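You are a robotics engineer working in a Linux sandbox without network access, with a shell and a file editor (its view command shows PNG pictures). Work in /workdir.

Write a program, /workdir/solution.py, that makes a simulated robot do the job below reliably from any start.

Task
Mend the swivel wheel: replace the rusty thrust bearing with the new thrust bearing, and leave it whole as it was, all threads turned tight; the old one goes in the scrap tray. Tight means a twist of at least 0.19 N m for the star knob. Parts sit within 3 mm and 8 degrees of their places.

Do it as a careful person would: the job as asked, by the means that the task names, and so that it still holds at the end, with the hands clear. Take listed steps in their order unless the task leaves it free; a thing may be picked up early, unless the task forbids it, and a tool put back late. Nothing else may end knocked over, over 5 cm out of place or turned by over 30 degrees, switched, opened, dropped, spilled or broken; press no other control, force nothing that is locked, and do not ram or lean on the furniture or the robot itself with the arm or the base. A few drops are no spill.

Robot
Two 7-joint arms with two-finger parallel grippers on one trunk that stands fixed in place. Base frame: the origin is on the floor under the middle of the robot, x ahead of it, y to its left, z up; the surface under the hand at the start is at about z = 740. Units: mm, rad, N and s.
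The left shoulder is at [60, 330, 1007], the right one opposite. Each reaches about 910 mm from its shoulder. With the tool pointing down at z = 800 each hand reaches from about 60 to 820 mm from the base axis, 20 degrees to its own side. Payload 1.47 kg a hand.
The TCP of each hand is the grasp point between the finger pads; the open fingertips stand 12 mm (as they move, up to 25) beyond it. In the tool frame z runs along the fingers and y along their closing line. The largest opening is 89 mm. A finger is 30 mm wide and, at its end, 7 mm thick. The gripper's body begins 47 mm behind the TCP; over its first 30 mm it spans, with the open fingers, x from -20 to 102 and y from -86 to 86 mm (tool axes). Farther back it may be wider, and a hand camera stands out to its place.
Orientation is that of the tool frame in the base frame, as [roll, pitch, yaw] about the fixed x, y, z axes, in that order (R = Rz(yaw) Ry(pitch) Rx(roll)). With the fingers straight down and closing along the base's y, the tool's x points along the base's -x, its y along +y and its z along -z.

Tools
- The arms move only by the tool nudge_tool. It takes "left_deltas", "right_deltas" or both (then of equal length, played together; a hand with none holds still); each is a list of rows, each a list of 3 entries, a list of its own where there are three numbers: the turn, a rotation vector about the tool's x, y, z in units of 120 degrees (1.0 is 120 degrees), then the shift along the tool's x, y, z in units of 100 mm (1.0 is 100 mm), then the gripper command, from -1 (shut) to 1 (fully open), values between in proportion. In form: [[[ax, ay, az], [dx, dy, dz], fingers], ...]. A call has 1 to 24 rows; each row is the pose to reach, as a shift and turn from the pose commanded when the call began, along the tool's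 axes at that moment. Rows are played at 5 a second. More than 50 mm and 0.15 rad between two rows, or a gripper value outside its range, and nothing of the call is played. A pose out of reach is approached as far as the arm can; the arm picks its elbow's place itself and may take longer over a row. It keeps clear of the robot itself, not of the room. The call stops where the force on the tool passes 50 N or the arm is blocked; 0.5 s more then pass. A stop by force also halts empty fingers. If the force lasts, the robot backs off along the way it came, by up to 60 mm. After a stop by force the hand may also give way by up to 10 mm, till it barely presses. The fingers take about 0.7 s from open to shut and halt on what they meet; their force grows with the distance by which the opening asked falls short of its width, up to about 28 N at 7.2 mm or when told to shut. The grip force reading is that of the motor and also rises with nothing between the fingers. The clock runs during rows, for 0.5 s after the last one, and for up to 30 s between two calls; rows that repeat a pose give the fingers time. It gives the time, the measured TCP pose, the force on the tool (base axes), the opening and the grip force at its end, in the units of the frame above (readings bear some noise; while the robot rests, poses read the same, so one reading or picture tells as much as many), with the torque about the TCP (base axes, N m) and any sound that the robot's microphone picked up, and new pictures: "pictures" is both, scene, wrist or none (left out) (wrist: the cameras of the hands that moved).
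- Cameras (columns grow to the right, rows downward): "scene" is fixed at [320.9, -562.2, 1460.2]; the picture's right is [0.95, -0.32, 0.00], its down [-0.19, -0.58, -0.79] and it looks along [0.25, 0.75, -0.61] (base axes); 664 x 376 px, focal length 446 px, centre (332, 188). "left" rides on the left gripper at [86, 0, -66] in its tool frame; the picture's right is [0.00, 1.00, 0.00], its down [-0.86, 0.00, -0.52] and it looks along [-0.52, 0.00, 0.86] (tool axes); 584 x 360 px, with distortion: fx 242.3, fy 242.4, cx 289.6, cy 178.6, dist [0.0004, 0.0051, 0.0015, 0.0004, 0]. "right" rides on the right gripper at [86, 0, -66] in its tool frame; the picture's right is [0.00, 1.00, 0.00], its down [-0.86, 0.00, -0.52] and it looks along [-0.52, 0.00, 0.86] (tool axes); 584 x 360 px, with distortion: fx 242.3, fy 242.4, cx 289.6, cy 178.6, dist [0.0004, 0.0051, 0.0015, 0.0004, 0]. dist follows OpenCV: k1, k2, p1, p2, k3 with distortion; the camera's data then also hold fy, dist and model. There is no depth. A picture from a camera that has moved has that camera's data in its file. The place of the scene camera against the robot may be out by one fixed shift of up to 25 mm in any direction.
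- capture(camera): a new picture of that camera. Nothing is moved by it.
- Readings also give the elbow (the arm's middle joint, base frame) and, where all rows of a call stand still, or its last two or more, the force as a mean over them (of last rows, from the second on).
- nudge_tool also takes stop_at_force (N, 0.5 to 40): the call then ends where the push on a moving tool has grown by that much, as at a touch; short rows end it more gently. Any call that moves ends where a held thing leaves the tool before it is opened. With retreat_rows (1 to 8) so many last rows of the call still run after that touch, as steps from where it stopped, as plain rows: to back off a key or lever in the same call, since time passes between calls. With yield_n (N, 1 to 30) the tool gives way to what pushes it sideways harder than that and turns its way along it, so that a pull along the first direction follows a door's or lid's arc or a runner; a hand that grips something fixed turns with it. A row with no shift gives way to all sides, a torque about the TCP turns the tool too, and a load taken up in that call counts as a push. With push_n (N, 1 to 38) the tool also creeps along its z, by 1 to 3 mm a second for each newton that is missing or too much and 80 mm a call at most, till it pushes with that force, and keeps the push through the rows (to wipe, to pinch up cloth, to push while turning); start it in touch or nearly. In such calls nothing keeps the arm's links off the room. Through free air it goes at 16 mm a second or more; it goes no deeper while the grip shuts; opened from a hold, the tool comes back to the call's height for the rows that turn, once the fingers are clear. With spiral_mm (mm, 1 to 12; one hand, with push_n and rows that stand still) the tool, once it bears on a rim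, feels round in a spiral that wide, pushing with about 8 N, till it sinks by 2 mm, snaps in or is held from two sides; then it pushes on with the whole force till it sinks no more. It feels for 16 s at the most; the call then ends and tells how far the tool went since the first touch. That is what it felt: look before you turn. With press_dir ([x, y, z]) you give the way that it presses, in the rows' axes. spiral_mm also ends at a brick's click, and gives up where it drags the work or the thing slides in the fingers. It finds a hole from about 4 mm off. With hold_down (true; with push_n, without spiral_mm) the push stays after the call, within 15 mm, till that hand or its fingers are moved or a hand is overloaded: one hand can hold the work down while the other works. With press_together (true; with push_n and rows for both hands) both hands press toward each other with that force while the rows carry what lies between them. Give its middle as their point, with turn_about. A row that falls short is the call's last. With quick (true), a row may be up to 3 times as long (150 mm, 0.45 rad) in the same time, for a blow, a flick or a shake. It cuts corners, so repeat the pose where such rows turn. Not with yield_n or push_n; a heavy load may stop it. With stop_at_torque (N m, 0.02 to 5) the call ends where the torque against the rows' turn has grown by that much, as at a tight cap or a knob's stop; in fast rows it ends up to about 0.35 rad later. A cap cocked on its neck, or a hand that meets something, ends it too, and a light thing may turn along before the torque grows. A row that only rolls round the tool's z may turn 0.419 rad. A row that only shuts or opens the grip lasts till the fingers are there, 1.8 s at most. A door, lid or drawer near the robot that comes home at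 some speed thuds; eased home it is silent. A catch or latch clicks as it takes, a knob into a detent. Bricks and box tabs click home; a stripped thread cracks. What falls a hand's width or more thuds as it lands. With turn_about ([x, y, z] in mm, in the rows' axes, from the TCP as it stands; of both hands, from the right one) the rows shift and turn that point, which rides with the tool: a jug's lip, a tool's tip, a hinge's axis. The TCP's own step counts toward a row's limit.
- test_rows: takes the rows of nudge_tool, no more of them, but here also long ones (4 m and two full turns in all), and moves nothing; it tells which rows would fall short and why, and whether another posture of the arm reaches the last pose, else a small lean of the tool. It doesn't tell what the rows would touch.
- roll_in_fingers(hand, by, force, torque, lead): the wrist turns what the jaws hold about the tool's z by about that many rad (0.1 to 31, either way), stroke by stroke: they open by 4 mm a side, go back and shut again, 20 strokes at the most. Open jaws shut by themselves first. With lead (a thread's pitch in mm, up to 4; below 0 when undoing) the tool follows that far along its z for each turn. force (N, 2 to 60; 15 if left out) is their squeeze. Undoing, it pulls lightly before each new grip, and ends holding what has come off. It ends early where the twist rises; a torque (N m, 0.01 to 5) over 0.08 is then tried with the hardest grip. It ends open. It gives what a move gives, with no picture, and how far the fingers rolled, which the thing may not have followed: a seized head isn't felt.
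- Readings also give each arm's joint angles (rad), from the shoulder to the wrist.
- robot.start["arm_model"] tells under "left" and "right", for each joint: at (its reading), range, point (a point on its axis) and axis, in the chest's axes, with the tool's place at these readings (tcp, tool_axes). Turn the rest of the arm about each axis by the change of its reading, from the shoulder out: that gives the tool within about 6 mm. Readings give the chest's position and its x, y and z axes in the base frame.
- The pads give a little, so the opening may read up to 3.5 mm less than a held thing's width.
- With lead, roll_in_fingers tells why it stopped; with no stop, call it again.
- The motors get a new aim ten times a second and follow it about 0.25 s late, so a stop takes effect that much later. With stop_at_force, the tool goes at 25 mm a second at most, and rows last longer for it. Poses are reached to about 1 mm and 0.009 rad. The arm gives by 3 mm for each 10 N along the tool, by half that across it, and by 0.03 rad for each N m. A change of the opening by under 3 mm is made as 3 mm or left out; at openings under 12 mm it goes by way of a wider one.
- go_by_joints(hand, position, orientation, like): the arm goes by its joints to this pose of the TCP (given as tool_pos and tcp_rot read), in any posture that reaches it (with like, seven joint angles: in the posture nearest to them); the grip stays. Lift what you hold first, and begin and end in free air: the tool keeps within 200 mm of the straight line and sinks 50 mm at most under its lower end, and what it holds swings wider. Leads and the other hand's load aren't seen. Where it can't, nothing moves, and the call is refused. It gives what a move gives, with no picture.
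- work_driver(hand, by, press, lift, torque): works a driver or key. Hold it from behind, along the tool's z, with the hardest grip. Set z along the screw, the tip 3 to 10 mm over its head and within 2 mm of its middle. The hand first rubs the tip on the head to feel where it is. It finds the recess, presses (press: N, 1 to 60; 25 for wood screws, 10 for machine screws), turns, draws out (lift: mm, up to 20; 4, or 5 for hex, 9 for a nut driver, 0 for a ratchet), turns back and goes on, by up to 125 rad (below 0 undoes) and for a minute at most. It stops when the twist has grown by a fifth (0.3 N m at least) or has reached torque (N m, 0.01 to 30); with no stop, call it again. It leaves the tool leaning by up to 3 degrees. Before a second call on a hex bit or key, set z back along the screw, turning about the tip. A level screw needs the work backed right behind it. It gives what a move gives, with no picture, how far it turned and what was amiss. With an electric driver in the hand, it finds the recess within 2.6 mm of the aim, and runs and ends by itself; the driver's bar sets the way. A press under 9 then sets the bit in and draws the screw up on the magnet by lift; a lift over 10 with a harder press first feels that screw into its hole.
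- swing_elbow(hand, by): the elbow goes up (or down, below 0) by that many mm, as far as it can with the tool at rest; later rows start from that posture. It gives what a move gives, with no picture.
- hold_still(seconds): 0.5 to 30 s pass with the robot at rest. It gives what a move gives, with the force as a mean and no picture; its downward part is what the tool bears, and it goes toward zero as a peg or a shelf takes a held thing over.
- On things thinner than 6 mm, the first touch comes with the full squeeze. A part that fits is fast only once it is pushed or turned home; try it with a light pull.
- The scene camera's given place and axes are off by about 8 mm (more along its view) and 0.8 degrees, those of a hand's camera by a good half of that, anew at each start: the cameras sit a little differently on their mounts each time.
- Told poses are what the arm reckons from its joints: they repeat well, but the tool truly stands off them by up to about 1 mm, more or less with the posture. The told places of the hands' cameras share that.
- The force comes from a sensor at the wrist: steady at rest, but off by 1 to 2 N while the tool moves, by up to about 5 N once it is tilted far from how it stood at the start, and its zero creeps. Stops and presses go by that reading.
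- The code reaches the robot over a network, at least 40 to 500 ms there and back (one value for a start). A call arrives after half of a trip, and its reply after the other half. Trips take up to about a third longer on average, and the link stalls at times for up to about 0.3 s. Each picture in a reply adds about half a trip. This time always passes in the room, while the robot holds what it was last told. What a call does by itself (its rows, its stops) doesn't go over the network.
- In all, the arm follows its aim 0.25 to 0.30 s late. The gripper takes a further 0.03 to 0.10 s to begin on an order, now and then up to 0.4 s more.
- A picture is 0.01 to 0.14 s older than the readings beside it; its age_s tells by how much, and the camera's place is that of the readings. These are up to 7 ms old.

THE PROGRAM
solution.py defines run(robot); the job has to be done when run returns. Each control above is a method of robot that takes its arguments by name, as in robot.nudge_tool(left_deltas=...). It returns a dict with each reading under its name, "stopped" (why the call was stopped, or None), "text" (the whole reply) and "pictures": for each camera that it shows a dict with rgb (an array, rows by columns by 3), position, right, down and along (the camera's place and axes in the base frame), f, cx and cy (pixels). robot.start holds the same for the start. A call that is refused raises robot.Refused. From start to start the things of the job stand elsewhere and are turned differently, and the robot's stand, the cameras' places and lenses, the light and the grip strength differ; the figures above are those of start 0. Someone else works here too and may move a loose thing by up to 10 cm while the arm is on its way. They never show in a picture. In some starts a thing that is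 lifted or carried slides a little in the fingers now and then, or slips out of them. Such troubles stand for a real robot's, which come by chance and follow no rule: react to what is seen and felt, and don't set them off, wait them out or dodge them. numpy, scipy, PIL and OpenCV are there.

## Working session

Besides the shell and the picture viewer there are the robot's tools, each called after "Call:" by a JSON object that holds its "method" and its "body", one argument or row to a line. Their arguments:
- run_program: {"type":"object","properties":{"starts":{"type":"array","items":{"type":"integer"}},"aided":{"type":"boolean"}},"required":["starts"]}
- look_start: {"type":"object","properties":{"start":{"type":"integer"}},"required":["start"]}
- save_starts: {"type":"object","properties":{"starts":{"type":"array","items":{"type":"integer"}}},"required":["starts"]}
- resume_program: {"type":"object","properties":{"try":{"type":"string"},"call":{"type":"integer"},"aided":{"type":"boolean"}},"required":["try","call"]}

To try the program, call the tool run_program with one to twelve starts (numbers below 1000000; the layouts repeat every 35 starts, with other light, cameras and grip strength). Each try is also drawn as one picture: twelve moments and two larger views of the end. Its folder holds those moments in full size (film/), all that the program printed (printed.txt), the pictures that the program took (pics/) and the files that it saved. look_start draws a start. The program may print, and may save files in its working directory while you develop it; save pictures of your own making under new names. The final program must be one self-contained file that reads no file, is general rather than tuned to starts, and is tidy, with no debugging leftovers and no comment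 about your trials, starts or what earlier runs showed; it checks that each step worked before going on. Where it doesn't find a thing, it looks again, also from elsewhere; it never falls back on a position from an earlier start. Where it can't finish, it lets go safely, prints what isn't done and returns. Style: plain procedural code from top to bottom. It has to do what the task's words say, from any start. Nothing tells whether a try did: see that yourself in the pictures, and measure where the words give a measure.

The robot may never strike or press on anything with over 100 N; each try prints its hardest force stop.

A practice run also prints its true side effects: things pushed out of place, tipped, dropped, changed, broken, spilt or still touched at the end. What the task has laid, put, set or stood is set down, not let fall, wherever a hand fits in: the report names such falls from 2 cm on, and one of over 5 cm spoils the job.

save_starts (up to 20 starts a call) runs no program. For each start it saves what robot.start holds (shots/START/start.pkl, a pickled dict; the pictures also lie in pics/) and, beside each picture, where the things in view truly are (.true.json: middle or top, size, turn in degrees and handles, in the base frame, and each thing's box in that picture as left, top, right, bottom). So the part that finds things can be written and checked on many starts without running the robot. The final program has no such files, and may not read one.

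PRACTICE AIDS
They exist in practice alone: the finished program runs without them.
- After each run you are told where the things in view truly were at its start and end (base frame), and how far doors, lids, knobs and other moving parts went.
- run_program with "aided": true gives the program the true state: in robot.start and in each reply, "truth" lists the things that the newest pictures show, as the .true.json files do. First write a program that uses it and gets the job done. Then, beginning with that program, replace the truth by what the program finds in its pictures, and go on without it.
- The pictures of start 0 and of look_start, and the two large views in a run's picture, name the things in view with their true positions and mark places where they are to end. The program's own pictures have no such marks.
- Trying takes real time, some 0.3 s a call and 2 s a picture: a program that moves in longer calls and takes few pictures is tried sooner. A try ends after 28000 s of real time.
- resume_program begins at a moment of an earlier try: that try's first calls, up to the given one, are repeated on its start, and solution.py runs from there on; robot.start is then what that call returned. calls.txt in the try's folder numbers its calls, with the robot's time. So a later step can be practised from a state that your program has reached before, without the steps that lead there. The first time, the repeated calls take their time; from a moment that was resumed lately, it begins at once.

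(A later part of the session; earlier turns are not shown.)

```bash
cd /workdir; cat > summ.py <<'E'
import json,pickle,glob,numpy as np
for i in range(35):
    th={}
    for c in ['scene','left','right']:
        for t in json.load(open(f'shots/{i}/pics/000_{c}.true.json'))['things']:
            th[t['name']]=t
    s=pickle.load(open(f'shots/{i}/start.pkl','rb'))
    print('---',i,s['left_tool_pos'],s['right_tool_pos'],s['chest position'],s['chest axes'][0], s['pictures']['scene']['position'])
    for k,t in sorted(th.items()):
        print('   ',k,t.get('centre',t.get('top')),t['size'],t['yaw'],t.get('foot_top_z'))
E
python3 summ.py
```

```text
--- 0 [336.5, 200.5, 1147.9] [385.3, -68.2, 1172.6] [-0.2, 0.1, 1006.9] [1.0, 0.0004, 0.0] [ 320.9 -562.2 1460.2]
    height collar [575.0, 100.0, 925.0] [30.0, 30.0, 12.0] -90.0 [919.0, 931.0]
    new thrust bearing [594.0, 264.0, 758.0] [40.0, 40.0, 12.0] -144.0 [752.0, 764.0]
    rusty thrust bearing [575.0, 100.0, 871.0] [40.0, 40.0, 12.0] -90.0 [865.0, 877.0]
    scrap [575.0, -125.0, 756.0] [114.0, 114.0] -90.0 None
    star knob [575.0, 100.0, 945.0] [46.0, 44.0, 26.0] -90.0 [932.0, 958.0]
    swivel bracket [575.0, 115.0, 898.0] [59.0, 56.0, 42.0] -90.0 [877.0, 919.0]
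    swivel wheel fork [575.0, 68.0, 848.0] [116.0, 58.0, 192.0] -90.0 [752.0, 944.0]
--- 1 [358.8, 156.7, 1196.4] [339.1, -195.4, 1133.7] [-0.0, -0.0, 1007.1] [1.0, 0.0004, 0.0] [ 301.8 -520.8 1625. ]
    height collar [575.0, 0.0, 925.0] [30.0, 30.0, 12.0] -90.0 [919.0, 931.0]
    new thrust bearing [505.0, 0.0, 758.0] [40.0, 40.0, 12.0] -109.0 [752.0, 764.0]
    rusty thrust bearing [575.0, 0.0, 871.0] [40.0, 40.0, 12.0] -90.0 [865.0, 877.0]
    scrap [575.0, -225.0, 756.0] [114.0, 114.0] -90.0 None
    scrap tray [575.0, -225.0, 766.0] [120.0, 120.0, 28.0] -90.0 [752.0, 780.0]
    star knob [575.0, 0.0, 945.0] [46.0, 44.0, 26.0] -90.0 [932.0, 958.0]
    swivel bracket [575.0, 15.0, 898.0] [59.0, 56.0, 42.0] -90.0 [877.0, 919.0]
    swivel wheel fork [575.0, -32.0, 848.0] [116.0, 58.0, 192.0] -90.0 [752.0, 944.0]
--- 2 [351.7, 170.8, 1195.0] [365.3, -141.2, 1119.2] [-0.0, 0.1, 1006.9] [1.0, 0.0, 0.0] [ 265.5  507.  1522.8]
    height collar [575.0, 50.0, 925.0] [30.0, 30.0, 12.0] -90.0 [919.0, 931.0]
    new thrust bearing [613.0, 139.0, 758.0] [40.0, 40.0, 12.0] 131.0 [752.0, 764.0]
    rusty thrust bearing [575.0, 50.0, 871.0] [40.0, 40.0, 12.0] -90.0 [865.0, 877.0]
    scrap [575.0, -175.0, 756.0] [114.0, 114.0] -90.0 None
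    scrap tray [575.0, -175.0, 766.0] [120.0, 120.0, 28.0] -90.0 [752.0, 780.0]
    star knob [575.0, 50.0, 945.0] [46.0, 44.0, 26.0] -90.0 [932.0, 958.0]
    swivel bracket [575.0, 65.0, 898.0] [59.0, 56.0, 42.0] -90.0 [877.0, 919.0]
    swivel wheel fork [575.0, 18.0, 848.0] [116.0, 58.0, 192.0] -90.0 [752.0, 944.0]
--- 3 [346.7, 181.8, 1181.8] [376.5, -107.9, 1131.2] [-0.1, 0.0, 1007.0] [1.0, 0.0, 0.0] [ 308.2  595.9 1582.8]
    height collar [575.0, 100.0, 925.0] [30.0, 30.0, 12.0] -90.0 [919.0, 931.0]
    new thrust bearing [575.0, 171.0, 758.0] [40.0, 40.0, 12.0] -127.0 [752.0, 764.0]
    rusty thrust bearing [575.0, 100.0, 871.0] [40.0, 40.0, 12.0] -90.0 [865.0, 877.0]
    scrap [575.0, -125.0, 756.0] [114.0, 114.0] -90.0 None
    scrap tray [575.0, -125.0, 766.0] [120.0, 120.0, 28.0] -90.0 [752.0, 780.0]
    star knob [575.0, 100.0, 945.0] [46.0, 44.0, 26.0] -90.0 [932.0, 958.0]
    swivel bracket [575.0, 115.0, 898.0] [59.0, 56.0, 42.0] -90.0 [877.0, 919.0]
    swivel wheel fork [575.0, 68.0, 848.0] [116.0, 58.0, 192.0] -90.0 [752.0, 944.0]
--- 4 [347.3, 180.0, 1174.9] [382.1, -85.3, 1194.9] [0.0, 0.0, 1006.9] [1.0, 0.0, 0.0] [ 137.8 -695.5 1810.6]
    height collar [575.0, 100.0, 925.0] [30.0, 30.0, 12.0] -90.0 [919.0, 931.0]
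    new thrust bearing [493.0, 186.0, 758.0] [40.0, 40.0, 12.0] 124.0 [752.0, 764.0]
    rusty thrust bearing [575.0, 100.0, 871.0] [40.0, 40.0, 12.0] -90.0 [865.0, 877.0]
    scrap [575.0, -125.0, 756.0] [114.0, 114.0] -90.0 None
    star knob [575.0, 100.0, 945.0] [46.0, 44.0, 26.0] -90.0 [932.0, 958.0]
    swivel bracket [575.0, 115.0, 898.0] [59.0, 56.0, 42.0] -90.0 [877.0, 919.0]
    swivel wheel fork [575.0, 68.0, 848.0] [116.0, 58.0, 192.0] -90.0 [752.0, 944.0]
--- 5 [363.1, 145.3, 1130.3] [375.9, -110.8, 1115.9] [-0.0, 0.1, 1006.9] [1.0, 0.0004, 0.0] [ 185.2  782.4 1867.5]
    height collar [625.0, 50.0, 925.0] [30.0, 30.0, 12.0] -90.0 [919.0, 931.0]
    new thrust bearing [516.0, 201.0, 758.0] [40.0, 40.0, 12.0] 131.0 [752.0, 764.0]
    rusty thrust bearing [625.0, 50.0, 871.0] [40.0, 40.0, 12.0] -90.0 [865.0, 877.0]
    scrap [625.0, -175.0, 756.0] [114.0, 114.0] -90.0 None
    scrap tray [625.0, -175.0, 766.0] [120.0, 120.0, 28.0] -90.0 [752.0, 780.0]
    star knob [625.0, 50.0, 945.0] [46.0, 44.0, 26.0] -90.0 [932.0, 958.0]
    swivel bracket [625.0, 65.0, 898.0] [59.0, 56.0, 42.0] -90.0 [877.0, 919.0]
    swivel wheel fork [625.0, 18.0, 848.0] [116.0, 58.0, 192.0] -90.0 [752.0, 944.0]
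--- 6 [377.7, 103.0, 1189.1] [350.9, -173.1, 1150.0] [0.0, 0.2, 1007.0] [1.0, 0.0004, 0.0] [ 241.6 -688.8 1388.4]
    height collar [575.0, -50.0, 925.0] [30.0, 30.0, 12.0] -90.0 [919.0, 931.0]
    new thrust bearing [610.0, 85.0, 758.0] [40.0, 40.0, 12.0] -63.0 [752.0, 764.0]
    rusty thrust bearing [575.0, -50.0, 871.0] [40.0, 40.0, 12.0] -90.0 [865.0, 877.0]
    scrap [575.0, -275.0, 756.0] [114.0, 114.0] -90.0 None
    star knob [575.0, -50.0, 945.0] [46.0, 44.0, 26.0] -90.0 [932.0, 958.0]
    swivel bracket [575.0, -35.0, 898.0] [59.0, 56.0, 42.0] -90.0 [877.0, 919.0]
    swivel wheel fork [575.0, -82.0, 848.0] [116.0, 58.0, 192.0] -90.0 [752.0, 944.0]
--- 7 [358.7, 155.7, 1202.6] [379.3, -96.2, 1112.8] [-0.0, 0.0, 1006.7] [1.0, 0.0, 0.0] [ 266.4 -451.5 1577.4]
    height collar [675.0, 50.0, 925.0] [30.0, 30.0, 12.0] -90.0 [919.0, 931.0]
    new thrust bearing [698.0, 239.0, 758.0] [40.0, 40.0, 12.0] 136.0 [752.0, 764.0]
    rusty thrust bearing [675.0, 50.0, 871.0] [40.0, 40.0, 12.0] -90.0 [865.0, 877.0]
    scrap [675.0, -175.0, 756.0] [114.0, 114.0] -90.0 None
    star knob [675.0, 50.0, 945.0] [46.0, 44.0, 26.0] -90.0 [932.0, 958.0]
    swivel bracket [675.0, 65.0, 898.0] [59.0, 56.0, 42.0] -90.0 [877.0, 919.0]
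    swivel wheel fork [675.0, 18.0, 848.0] [116.0, 58.0, 192.0] -90.0 [752.0, 944.0]
--- 8 [351.0, 174.9, 1216.3] [374.9, -113.4, 1209.6] [-0.0, 0.0, 1006.9] [1.0, 0.0, 0.0] [ 411.6 -453.3 1647.4]
    height collar [675.0, 50.0, 925.0] [30.0, 30.0, 12.0] -90.0 [919.0, 931.0]
    new thrust bearing [604.0, 54.0, 758.0] [40.0, 40.0, 12.0] 40.0 [752.0, 764.0]
    rusty thrust bearing [675.0, 50.0, 871.0] [40.0, 40.0, 12.0] -90.0 [865.0, 877.0]
    scrap [675.0, -175.0, 756.0] [114.0, 114.0] -90.0 None
    star knob [675.0, 50.0, 945.0] [46.0, 44.0, 26.0] -90.0 [932.0, 958.0]
    swivel bracket [675.0, 65.0, 898.0] [59.0, 56.0, 42.0] -90.0 [877.0, 919.0]
--- 9 [377.6, 104.4, 1217.2] [330.5, -211.0, 1210.3] [0.0, -0.1, 1007.0] [1.0, 0.0004, 0.0] [ 446.1 -546.9 1689.4]
    height collar [675.0, -50.0, 925.0] [30.0, 30.0, 12.0] -90.0 [919.0, 931.0]
    new thrust bearing [693.0, 37.0, 758.0] [40.0, 40.0, 12.0] 28.0 [752.0, 764.0]
    rusty thrust bearing [675.0, -50.0, 871.0] [40.0, 40.0, 12.0] -90.0 [865.0, 877.0]
    scrap [675.0, -275.0, 756.0] [114.0, 114.0] -90.0 None
    star knob [675.0, -50.0, 945.0] [46.0, 44.0, 26.0] -90.0 [932.0, 958.0]
    swivel bracket [675.0, -35.0, 898.0] [59.0, 56.0, 42.0] -90.0 [877.0, 919.0]
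--- 10 [382.5, 84.2, 1175.7] [335.7, -200.5, 1210.0] [-0.0, 0.0, 1006.8] [1.0, 0.0004, 0.0] [ 237.1 -601.2 1538.5]
    height collar [575.0, -50.0, 925.0] [30.0, 30.0, 12.0] -90.0 [919.0, 931.0]
    new thrust bearing [571.0, 19.0, 758.0] [40.0, 40.0, 12.0] 95.0 [752.0, 764.0]
    rusty thrust bearing [575.0, -50.0, 871.0] [40.0, 40.0, 12.0] -90.0 [865.0, 877.0]
    scrap [575.0, -275.0, 756.0] [114.0, 114.0] -90.0 None
    star knob [575.0, -50.0, 945.0] [46.0, 44.0, 26.0] -90.0 [932.0, 958.0]
    swivel bracket [575.0, -35.0, 898.0] [59.0, 56.0, 42.0] -90.0 [877.0, 919.0]
    swivel wheel fork [575.0, -82.0, 848.0] [116.0, 58.0, 192.0] -90.0 [752.0, 944.0]
--- 11 [372.0, 122.5, 1178.8] [359.4, -155.4, 1199.0] [-0.2, -0.1, 1006.9] [1.0, 0.0004, 0.0] [ 144.9 -640.5 1407.4]
    height collar [625.0, 0.0, 925.0] [30.0, 30.0, 12.0] -90.0 [919.0, 931.0]
    new thrust bearing [517.0, 56.0, 758.0] [40.0, 40.0, 12.0] -85.0 [752.0, 764.0]
    rusty thrust bearing [625.0, 0.0, 871.0] [40.0, 40.0, 12.0] -90.0 [865.0, 877.0]
    scrap [625.0, -225.0, 756.0] [114.0, 114.0] -90.0 None
    star knob [625.0, 0.0, 945.0] [46.0, 44.0, 26.0] -90.0 [932.0, 958.0]
    swivel bracket [625.0, 15.0, 898.0] [59.0, 56.0, 42.0] -90.0 [877.0, 919.0]
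--- 12 [368.9, 281.0, 1117.3] [384.8, -72.2, 1188.4] [0.0, 0.0, 1007.1] [1.0, 0.0004, 0.0] [ 304.9 -400.1 1572.2]
    height collar [625.0, 150.0, 925.0] [30.0, 30.0, 12.0] -90.0 [919.0, 931.0]
    new thrust bearing [553.0, 285.0, 758.0] [40.0, 40.0, 12.0] -109.0 [752.0, 764.0]
    rusty thrust bearing [625.0, 150.0, 871.0] [40.0, 40.0, 12.0] -90.0 [865.0, 877.0]
    scrap [625.0, -75.0, 756.0] [114.0, 114.0] -90.0 None
    star knob [625.0, 150.0, 945.0] [46.0, 44.0, 26.0] -90.0 [932.0, 958.0]
    swivel bracket [625.0, 165.0, 898.0] [59.0, 56.0, 42.0] -90.0 [877.0, 919.0]
    swivel wheel fork [625.0, 118.0, 848.0] [116.0, 58.0, 192.0] -90.0 [752.0, 944.0]
--- 13 [379.0, 99.0, 1138.9] [333.0, -205.7, 1141.5] [0.0, -0.1, 1006.9] [1.0, 0.0004, 0.0] [ 311.6 -689.  1484.5]
    height collar [575.0, 0.0, 925.0] [30.0, 30.0, 12.0] -90.0 [919.0, 931.0]
    new thrust bearing [500.0, -62.0, 758.0] [40.0, 40.0, 12.0] -32.0 [752.0, 764.0]
    rusty thrust bearing [575.0, 0.0, 871.0] [40.0, 40.0, 12.0] -90.0 [865.0, 877.0]
    scrap [575.0, -225.0, 756.0] [114.0, 114.0] -90.0 None
    star knob [575.0, 0.0, 945.0] [46.0, 44.0, 26.0] -90.0 [932.0, 958.0]
    swivel bracket [575.0, 15.0, 898.0] [59.0, 56.0, 42.0] -90.0 [877.0, 919.0]
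    swivel wheel fork [575.0, -32.0, 848.0] [116.0, 58.0, 192.0] -90.0 [752.0, 944.0]
--- 14 [339.3, 196.2, 1130.7] [378.0, -102.4, 1210.0] [-0.1, 0.1, 1006.9] [1.0, 0.0, 0.0] [ 217.4 -652.1 1416.2]
    height collar [575.0, 50.0, 925.0] [30.0, 30.0, 12.0] -90.0 [919.0, 931.0]
    new thrust bearing [479.0, 252.0, 758.0] [40.0, 40.0, 12.0] -125.0 [752.0, 764.0]
    rusty thrust bearing [575.0, 50.0, 871.0] [40.0, 40.0, 12.0] -90.0 [865.0, 877.0]
    scrap [575.0, -175.0, 756.0] [114.0, 114.0] -90.0 None
    star knob [575.0, 50.0, 945.0] [46.0, 44.0, 26.0] -90.0 [932.0, 958.0]
    swivel bracket [575.0, 65.0, 898.0] [59.0, 56.0, 42.0] -90.0 [877.0, 919.0]
    swivel wheel fork [575.0, 18.0, 848.0] [116.0, 58.0, 192.0] -90.0 [752.0, 944.0]
--- 15 [337.7, 197.8, 1119.3] [377.6, -104.4, 1172.1] [-0.1, -0.1, 1007.0] [1.0, 0.0, 0.0] [ 310.  -447.9 1561.3]
    height collar [575.0, 50.0, 925.0] [30.0, 30.0, 12.0] -90.0 [919.0, 931.0]
    new thrust bearing [559.0, 235.0, 758.0] [40.0, 40.0, 12.0] -29.0 [752.0, 764.0]
    rusty thrust bearing [575.0, 50.0, 871.0] [40.0, 40.0, 12.0] -90.0 [865.0, 877.0]
    scrap [575.0, -175.0, 756.0] [114.0, 114.0] -90.0 None
    star knob [575.0, 50.0, 945.0] [46.0, 44.0, 26.0] -90.0 [932.0, 958.0]
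    swivel bracket [575.0, 65.0, 898.0] [59.0, 56.0, 42.0] -90.0 [877.0, 919.0]
    swivel wheel fork [575.0, 18.0, 848.0] [116.0, 58.0, 192.0] -90.0 [752.0, 944.0]
--- 16 [360.6, 152.6, 1213.7] [362.4, -148.0, 1191.6] [0.0, 0.0, 1007.0] [1.0, 0.0004, 0.0] [ 317.7 -765.5 1866.2]
    height collar [575.0, 50.0, 925.0] [30.0, 30.0, 12.0] -90.0 [919.0, 931.0]
    new thrust bearing [472.0, 128.0, 758.0] [40.0, 40.0, 12.0] 83.0 [752.0, 764.0]
    rusty thrust bearing [575.0, 50.0, 871.0] [40.0, 40.0, 12.0] -90.0 [865.0, 877.0]
    scrap [575.0, -175.0, 756.0] [114.0, 114.0] -90.0 None
    star knob [575.0, 50.0, 945.0] [46.0, 44.0, 26.0] -90.0 [932.0, 958.0]
    swivel bracket [575.0, 65.0, 898.0] [59.0, 56.0, 42.0] -90.0 [877.0, 919.0]
--- 17 [359.4, 291.3, 1113.2] [387.6, -56.4, 1220.3] [-0.1, -0.1, 1006.8] [1.0, 0.0004, 0.0] [ 264.5 -464.8 1480.5]
    height collar [575.0, 150.0, 925.0] [30.0, 30.0, 12.0] -90.0 [919.0, 931.0]
    new thrust bearing [602.0, 323.0, 758.0] [40.0, 40.0, 12.0] -72.0 [752.0, 764.0]
    rusty thrust bearing [575.0, 150.0, 871.0] [40.0, 40.0, 12.0] -90.0 [865.0, 877.0]
    scrap [575.0, -75.0, 756.0] [114.0, 114.0] -90.0 None
    star knob [575.0, 150.0, 945.0] [46.0, 44.0, 26.0] -90.0 [932.0, 958.0]
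    swivel bracket [575.0, 165.0, 898.0] [59.0, 56.0, 42.0] -90.0 [877.0, 919.0]
    swivel wheel fork [575.0, 118.0, 848.0] [116.0, 58.0, 192.0] -90.0 [752.0, 944.0]
--- 18 [371.1, 126.1, 1177.2] [365.7, -140.0, 1219.9] [0.1, 0.2, 1006.9] [1.0, 0.0004, 0.0] [ 292.5 -522.8 1613.4]
    height collar [575.0, 0.0, 925.0] [30.0, 30.0, 12.0] -90.0 [919.0, 931.0]
    new thrust bearing [502.0, -12.0, 758.0] [40.0, 40.0, 12.0] 142.0 [752.0, 764.0]
    rusty thrust bearing [575.0, 0.0, 871.0] [40.0, 40.0, 12.0] -90.0 [865.0, 877.0]
    scrap [575.0, -225.0, 756.0] [114.0, 114.0] -90.0 None
    star knob [575.0, 0.0, 945.0] [46.0, 44.0, 26.0] -90.0 [932.0, 958.0]
    swivel bracket [575.0, 15.0, 898.0] [59.0, 56.0, 42.0] -90.0 [877.0, 919.0]
    swivel wheel fork [575.0, -32.0, 848.0] [116.0, 58.0, 192.0] -90.0 [752.0, 944.0]
--- 19 [364.4, 144.4, 1152.2] [368.2, -133.4, 1111.4] [-0.0, -0.2, 1007.0] [1.0, 0.0004, 0.0] [ 281.4 -469.3 1637.5]
    height collar [575.0, 0.0, 925.0] [30.0, 30.0, 12.0] -90.0 [919.0, 931.0]
    new thrust bearing [557.0, 68.0, 758.0] [40.0, 40.0, 12.0] 32.0 [752.0, 764.0]
    rusty thrust bearing [575.0, 0.0, 871.0] [40.0, 40.0, 12.0] -90.0 [865.0, 877.0]
    scrap [575.0, -225.0, 756.0] [114.0, 114.0] -90.0 None
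    scrap tray [575.0, -225.0, 766.0] [120.0, 120.0, 28.0] -90.0 [752.0, 780.0]
    star knob [575.0, 0.0, 945.0] [46.0, 44.0, 26.0] -90.0 [932.0, 958.0]
    swivel bracket [575.0, 15.0, 898.0] [59.0, 56.0, 42.0] -90.0 [877.0, 919.0]
    swivel wheel fork [575.0, -32.0, 848.0] [116.0, 58.0, 192.0] -90.0 [752.0, 944.0]
--- 20 [339.7, 195.1, 1213.1] [379.5, -97.0, 1139.0] [-0.0, 0.1, 1007.0] [1.0, 0.0004, 0.0] [ 474.8 -512.6 1526. ]
    height collar [575.0, 100.0, 925.0] [30.0, 30.0, 12.0] -90.0 [919.0, 931.0]
    new thrust bearing [532.0, 321.0, 758.0] [40.0, 40.0, 12.0] -149.0 [752.0, 764.0]
    rusty thrust bearing [575.0, 100.0, 871.0] [40.0, 40.0, 12.0] -90.0 [865.0, 877.0]
    scrap [575.0, -125.0, 756.0] [114.0, 114.0] -90.0 None
    scrap tray [575.0, -125.0, 766.0] [120.0, 120.0, 28.0] -90.0 [752.0, 780.0]
    star knob [575.0, 100.0, 945.0] [46.0, 44.0, 26.0] -90.0 [932.0, 958.0]
    swivel bracket [575.0, 115.0, 898.0] [59.0, 56.0, 42.0] -90.0 [877.0, 919.0]
    swivel wheel fork [575.0, 68.0, 848.0] [116.0, 58.0, 192.0] -90.0 [752.0, 944.0]
--- 21 [375.0, 271.4, 1150.8] [503.1, -77.6, 1127.5] [0.0, -0.2, 1006.9] [1.0, 0.0004, 0.0] [  30.2 1018.8 2187.9]
    height collar [625.0, 150.0, 925.0] [30.0, 30.0, 12.0] -90.0 [919.0, 931.0]
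    new thrust bearing [441.0, 275.0, 746.0] [40.0, 40.0, 12.0] -31.0 [740.0, 752.0]
    rusty thrust bearing [625.0, 150.0, 871.0] [40.0, 40.0, 12.0] -90.0 [865.0, 877.0]
    scrap [625.0, -75.0, 756.0] [114.0, 114.0] -90.0 None
    scrap tray [625.0, -75.0, 766.0] [120.0, 120.0, 28.0] -90.0 [752.0, 780.0]
    star knob [625.0, 150.0, 945.0] [46.0, 44.0, 26.0] -90.0 [932.0, 958.0]
    swivel bracket [625.0, 165.0, 898.0] [59.0, 56.0, 42.0] -90.0 [877.0, 919.0]
    swivel wheel fork [625.0, 118.0, 848.0] [116.0, 58.0, 192.0] -90.0 [752.0, 944.0]
--- 22 [318.0, 228.3, 1207.9] [377.4, -103.6, 1120.3] [-0.1, -0.2, 1007.1] [1.0, 0.0, 0.0] [ 189.4  601.4 1542.4]
    height collar [675.0, 150.0, 925.0] [30.0, 30.0, 12.0] -90.0 [919.0, 931.0]
    new thrust bearing [583.0, 113.0, 758.0] [40.0, 40.0, 12.0] 152.0 [752.0, 764.0]
    rusty thrust bearing [675.0, 150.0, 871.0] [40.0, 40.0, 12.0] -90.0 [865.0, 877.0]
    scrap [675.0, -75.0, 756.0] [114.0, 114.0] -90.0 None
    star knob [675.0, 150.0, 945.0] [46.0, 44.0, 26.0] -90.0 [932.0, 958.0]
    swivel bracket [675.0, 165.0, 898.0] [59.0, 56.0, 42.0] -90.0 [877.0, 919.0]
--- 23 [381.6, 90.2, 1139.0] [329.4, -210.5, 1155.8] [-0.1, -0.0, 1006.9] [1.0, 0.0004, 0.0] [ 225.8 -627.5 1555.1]
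    height collar [575.0, -50.0, 925.0] [30.0, 30.0, 12.0] -90.0 [919.0, 931.0]
    new thrust bearing [497.0, -70.0, 758.0] [40.0, 40.0, 12.0] -39.0 [752.0, 764.0]
    rusty thrust bearing [575.0, -50.0, 871.0] [40.0, 40.0, 12.0] -90.0 [865.0, 877.0]
    scrap [575.0, -275.0, 756.0] [114.0, 114.0] -90.0 None
    star knob [575.0, -50.0, 945.0] [46.0, 44.0, 26.0] -90.0 [932.0, 958.0]
    swivel bracket [575.0, -35.0, 898.0] [59.0, 56.0, 42.0] -90.0 [877.0, 919.0]
    swivel wheel fork [575.0, -82.0, 848.0] [116.0, 58.0, 192.0] -90.0 [752.0, 944.0]
--- 24 [364.4, 143.5, 1136.9] [353.7, -166.6, 1127.6] [-0.0, -0.1, 1007.0] [1.0, 0.0004, 0.0] [ 242.6  479.8 1551.8]
    height collar [625.0, 50.0, 925.0] [30.0, 30.0, 12.0] -90.0 [919.0, 931.0]
    new thrust bearing [551.0, 193.0, 758.0] [40.0, 40.0, 12.0] 16.0 [752.0, 764.0]
    rusty thrust bearing [625.0, 50.0, 871.0] [40.0, 40.0, 12.0] -90.0 [865.0, 877.0]
    scrap [625.0, -175.0, 756.0] [114.0, 114.0] -90.0 None
    star knob [625.0, 50.0, 945.0] [46.0, 44.0, 26.0] -90.0 [932.0, 958.0]
    swivel bracket [625.0, 65.0, 898.0] [59.0, 56.0, 42.0] -90.0 [877.0, 919.0]
    swivel wheel fork [625.0, 18.0, 848.0] [116.0, 58.0, 192.0] -90.0 [752.0, 944.0]
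--- 25 [362.0, 149.4, 1126.2] [352.4, -170.8, 1119.8] [0.0, 0.0, 1007.2] [1.0, 0.0004, 0.0] [ 426.1 -635.  1568.6]
    height collar [625.0, 0.0, 925.0] [30.0, 30.0, 12.0] -90.0 [919.0, 931.0]
    new thrust bearing [516.0, 136.0, 758.0] [40.0, 40.0, 12.0] 69.0 [752.0, 764.0]
    rusty thrust bearing [625.0, 0.0, 871.0] [40.0, 40.0, 12.0] -90.0 [865.0, 877.0]
    scrap [625.0, -225.0, 756.0] [114.0, 114.0] -90.0 None
    star knob [625.0, 0.0, 945.0] [46.0, 44.0, 26.0] -90.0 [932.0, 958.0]
    swivel bracket [625.0, 15.0, 898.0] [59.0, 56.0, 42.0] -90.0 [877.0, 919.0]
    swivel wheel fork [625.0, -32.0, 848.0] [116.0, 58.0, 192.0] -90.0 [752.0, 944.0]
--- 26 [347.3, 180.6, 1181.4] [373.4, -117.9, 1175.6] [0.0, 0.2, 1007.1] [1.0, 0.0, 0.0] [ 369.3  538.4 1574. ]
    height collar [625.0, 100.0, 925.0] [30.0, 30.0, 12.0] -90.0 [919.0, 931.0]
    new thrust bearing [641.0, 297.0, 758.0] [40.0, 40.0, 12.0] 144.0 [752.0, 764.0]
    rusty thrust bearing [625.0, 100.0, 871.0] [40.0, 40.0, 12.0] -90.0 [865.0, 877.0]
    scrap [625.0, -125.0, 756.0] [114.0, 114.0] -90.0 None
    star knob [625.0, 100.0, 945.0] [46.0, 44.0, 26.0] -90.0 [932.0, 958.0]
    swivel bracket [625.0, 115.0, 898.0] [59.0, 56.0, 42.0] -90.0 [877.0, 919.0]
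--- 27 [352.5, 171.1, 1127.1] [384.3, -74.4, 1143.7] [-0.2, 0.0, 1007.0] [1.0, 0.0004, 0.0] [ 412.2 -425.  1641.3]
    height collar [675.0, 100.0, 925.0] [30.0, 30.0, 12.0] -90.0 [919.0, 931.0]
    new thrust bearing [592.0, 174.0, 758.0] [40.0, 40.0, 12.0] 0.0 [752.0, 764.0]
    rusty thrust bearing [675.0, 100.0, 871.0] [40.0, 40.0, 12.0] -90.0 [865.0, 877.0]
    scrap [675.0, -125.0, 756.0] [114.0, 114.0] -90.0 None
    star knob [675.0, 100.0, 945.0] [46.0, 44.0, 26.0] -90.0 [932.0, 958.0]
    swivel bracket [675.0, 115.0, 898.0] [59.0, 56.0, 42.0] -90.0 [877.0, 919.0]
--- 28 [359.9, 154.2, 1170.7] [355.9, -163.5, 1213.5] [0.1, -0.2, 1007.0] [1.0, 0.0004, 0.0] [ 343.1 -559.  1513.3]
    height collar [575.0, 50.0, 925.0] [30.0, 30.0, 12.0] -90.0 [919.0, 931.0]
    new thrust bearing [569.0, 201.0, 758.0] [40.0, 40.0, 12.0] -143.0 [752.0, 764.0]
    rusty thrust bearing [575.0, 50.0, 871.0] [40.0, 40.0, 12.0] -90.0 [865.0, 877.0]
    scrap [575.0, -175.0, 756.0] [114.0, 114.0] -90.0 None
    star knob [575.0, 50.0, 945.0] [46.0, 44.0, 26.0] -90.0 [932.0, 958.0]
    swivel bracket [575.0, 65.0, 898.0] [59.0, 56.0, 42.0] -90.0 [877.0, 919.0]
    swivel wheel fork [575.0, 18.0, 848.0] [116.0, 58.0, 192.0] -90.0 [752.0, 944.0]
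--- 29 [377.6, 105.2, 1178.3] [336.1, -200.7, 1203.8] [-0.1, 0.1, 1007.0] [1.0, 0.0004, 0.0] [ 387.4  542.1 1501.4]
    height collar [575.0, -50.0, 925.0] [30.0, 30.0, 12.0] -90.0 [919.0, 931.0]
    new thrust bearing [606.0, 25.0, 758.0] [40.0, 40.0, 12.0] 175.0 [752.0, 764.0]
    rusty thrust bearing [575.0, -50.0, 871.0] [40.0, 40.0, 12.0] -90.0 [865.0, 877.0]
    scrap [575.0, -275.0, 756.0] [114.0, 114.0] -90.0 None
    star knob [575.0, -50.0, 945.0] [46.0, 44.0, 26.0] -90.0 [932.0, 958.0]
    swivel bracket [575.0, -35.0, 898.0] [59.0, 56.0, 42.0] -90.0 [877.0, 919.0]
--- 30 [329.1, 212.5, 1146.7] [375.9, -109.8, 1128.6] [0.0, 0.0, 1007.0] [1.0, 0.0, 0.0] [ 450.  -468.  1594.9]
    height collar [575.0, 100.0, 925.0] [30.0, 30.0, 12.0] -90.0 [919.0, 931.0]
    new thrust bearing [502.0, 268.0, 758.0] [40.0, 40.0, 12.0] 10.0 [752.0, 764.0]
    rusty thrust bearing [575.0, 100.0, 871.0] [40.0, 40.0, 12.0] -90.0 [865.0, 877.0]
    scrap [575.0, -125.0, 756.0] [114.0, 114.0] -90.0 None
    scrap tray [575.0, -125.0, 766.0] [120.0, 120.0, 28.0] -90.0 [752.0, 780.0]
    star knob [575.0, 100.0, 945.0] [46.0, 44.0, 26.0] -90.0 [932.0, 958.0]
    swivel bracket [575.0, 115.0, 898.0] [59.0, 56.0, 42.0] -90.0 [877.0, 919.0]
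    swivel wheel fork [575.0, 68.0, 848.0] [116.0, 58.0, 192.0] -90.0 [752.0, 944.0]
--- 31 [349.3, 177.4, 1162.7] [363.9, -143.9, 1176.9] [-0.1, -0.1, 1007.0] [1.0, 0.0004, 0.0] [ 342.4 -534.  1586.8]
    height collar [625.0, 0.0, 925.0] [30.0, 30.0, 12.0] -90.0 [919.0, 931.0]
    new thrust bearing [562.0, 160.0, 758.0] [40.0, 40.0, 12.0] 37.0 [752.0, 764.0]
    rusty thrust bearing [625.0, 0.0, 871.0] [40.0, 40.0, 12.0] -90.0 [865.0, 877.0]
    scrap [625.0, -225.0, 756.0] [114.0, 114.0] -90.0 None
    star knob [625.0, 0.0, 945.0] [46.0, 44.0, 26.0] -90.0 [932.0, 958.0]
    swivel bracket [625.0, 15.0, 898.0] [59.0, 56.0, 42.0] -90.0 [877.0, 919.0]
--- 32 [319.5, 226.2, 1140.7] [368.9, -131.1, 1191.8] [0.0, 0.0, 1007.0] [1.0, 0.0004, 0.0] [ 334.3  555.5 1522.3]
    height collar [625.0, 100.0, 925.0] [30.0, 30.0, 12.0] -90.0 [919.0, 931.0]
    new thrust bearing [651.0, 217.0, 758.0] [40.0, 40.0, 12.0] -84.0 [752.0, 764.0]
    rusty thrust bearing [625.0, 100.0, 871.0] [40.0, 40.0, 12.0] -90.0 [865.0, 877.0]
    scrap [625.0, -125.0, 756.0] [114.0, 114.0] -90.0 None
    star knob [625.0, 100.0, 945.0] [46.0, 44.0, 26.0] -90.0 [932.0, 958.0]
    swivel bracket [625.0, 115.0, 898.0] [59.0, 56.0, 42.0] -90.0 [877.0, 919.0]
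--- 33 [361.6, 149.7, 1201.6] [356.4, -163.4, 1203.2] [0.1, -0.0, 1007.1] [1.0, 0.0004, 0.0] [ 120.5 -759.5 1826.5]
    height collar [575.0, 50.0, 925.0] [30.0, 30.0, 12.0] -90.0 [919.0, 931.0]
    new thrust bearing [472.0, 151.0, 758.0] [40.0, 40.0, 12.0] -169.0 [752.0, 764.0]
    rusty thrust bearing [575.0, 50.0, 871.0] [40.0, 40.0, 12.0] -90.0 [865.0, 877.0]
    scrap [575.0, -175.0, 756.0] [114.0, 114.0] -90.0 None
    star knob [575.0, 50.0, 945.0] [46.0, 44.0, 26.0] -90.0 [932.0, 958.0]
    swivel bracket [575.0, 65.0, 898.0] [59.0, 56.0, 42.0] -90.0 [877.0, 919.0]
--- 34 [329.2, 212.1, 1213.9] [371.2, -124.6, 1115.0] [-0.1, 0.1, 1007.1] [1.0, 0.0, 0.0] [ 459.8 -508.2 1552.1]
    height collar [575.0, 100.0, 925.0] [30.0, 30.0, 12.0] -90.0 [919.0, 931.0]
    new thrust bearing [614.0, 175.0, 758.0] [40.0, 40.0, 12.0] 106.0 [752.0, 764.0]
    rusty thrust bearing [575.0, 100.0, 871.0] [40.0, 40.0, 12.0] -90.0 [865.0, 877.0]
    scrap [575.0, -125.0, 756.0] [114.0, 114.0] -90.0 None
    scrap tray [575.0, -125.0, 766.0] [120.0, 120.0, 28.0] -90.0 [752.0, 780.0]
    star knob [575.0, 100.0, 945.0] [46.0, 44.0, 26.0] -90.0 [932.0, 958.0]
    swivel bracket [575.0, 115.0, 898.0] [59.0, 56.0, 42.0] -90.0 [877.0, 919.0]
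    swivel wheel fork [575.0, 68.0, 848.0] [116.0, 58.0, 192.0] -90.0 [752.0, 944.0]
```

```bash
cd /workdir; mkdir -p v; cat > mont.py <<'E'
import sys,cv2,numpy as np
def mont(files,out,cols,scale=1.0):
    ims=[cv2.imread(f) if isinstance(f,str) else f for f in files]
    ims=[cv2.resize(i,None,fx=scale,fy=scale,interpolation=cv2.INTER_CUBIC if scale>1 else cv2.INTER_AREA) for i in ims]
    h=max(i.shape[0] for i in ims);w=max(i.shape[1] for i in ims)
    rows=(len(ims)+cols-1)//cols
    M=np.zeros((rows*h,cols*w,3),np.uint8)
    for k,i in enumerate(ims):
        M[k//cols*h:k//cols*h+i.shape[0],k%cols*w:k%cols*w+i.shape[1]]=i
    cv2.imwrite(out,M)
if __name__=='__main__':
    mont(sys.argv[4:],sys.argv[1],int(sys.argv[2]),float(sys.argv[3]))
E
python3 mont.py v/a.png 3 1 shots/{0,1,2,3,4,5,6,7,8,9,21,22}/pics/000_scene.png
python3 mont.py v/b.png 3 1 shots/{0,1,2,3,4,5,6,7,8,9,21,22}/pics/000_left.png
python3 -c "
import cv2
i=cv2.imread('shots/0/pics/000_scene.png')
cv2.imwrite('v/c.png',cv2.resize(i[60:376,300:600],None,fx=4,fy=4,interpolation=cv2.INTER_CUBIC))"
```

```text
(no output)
```

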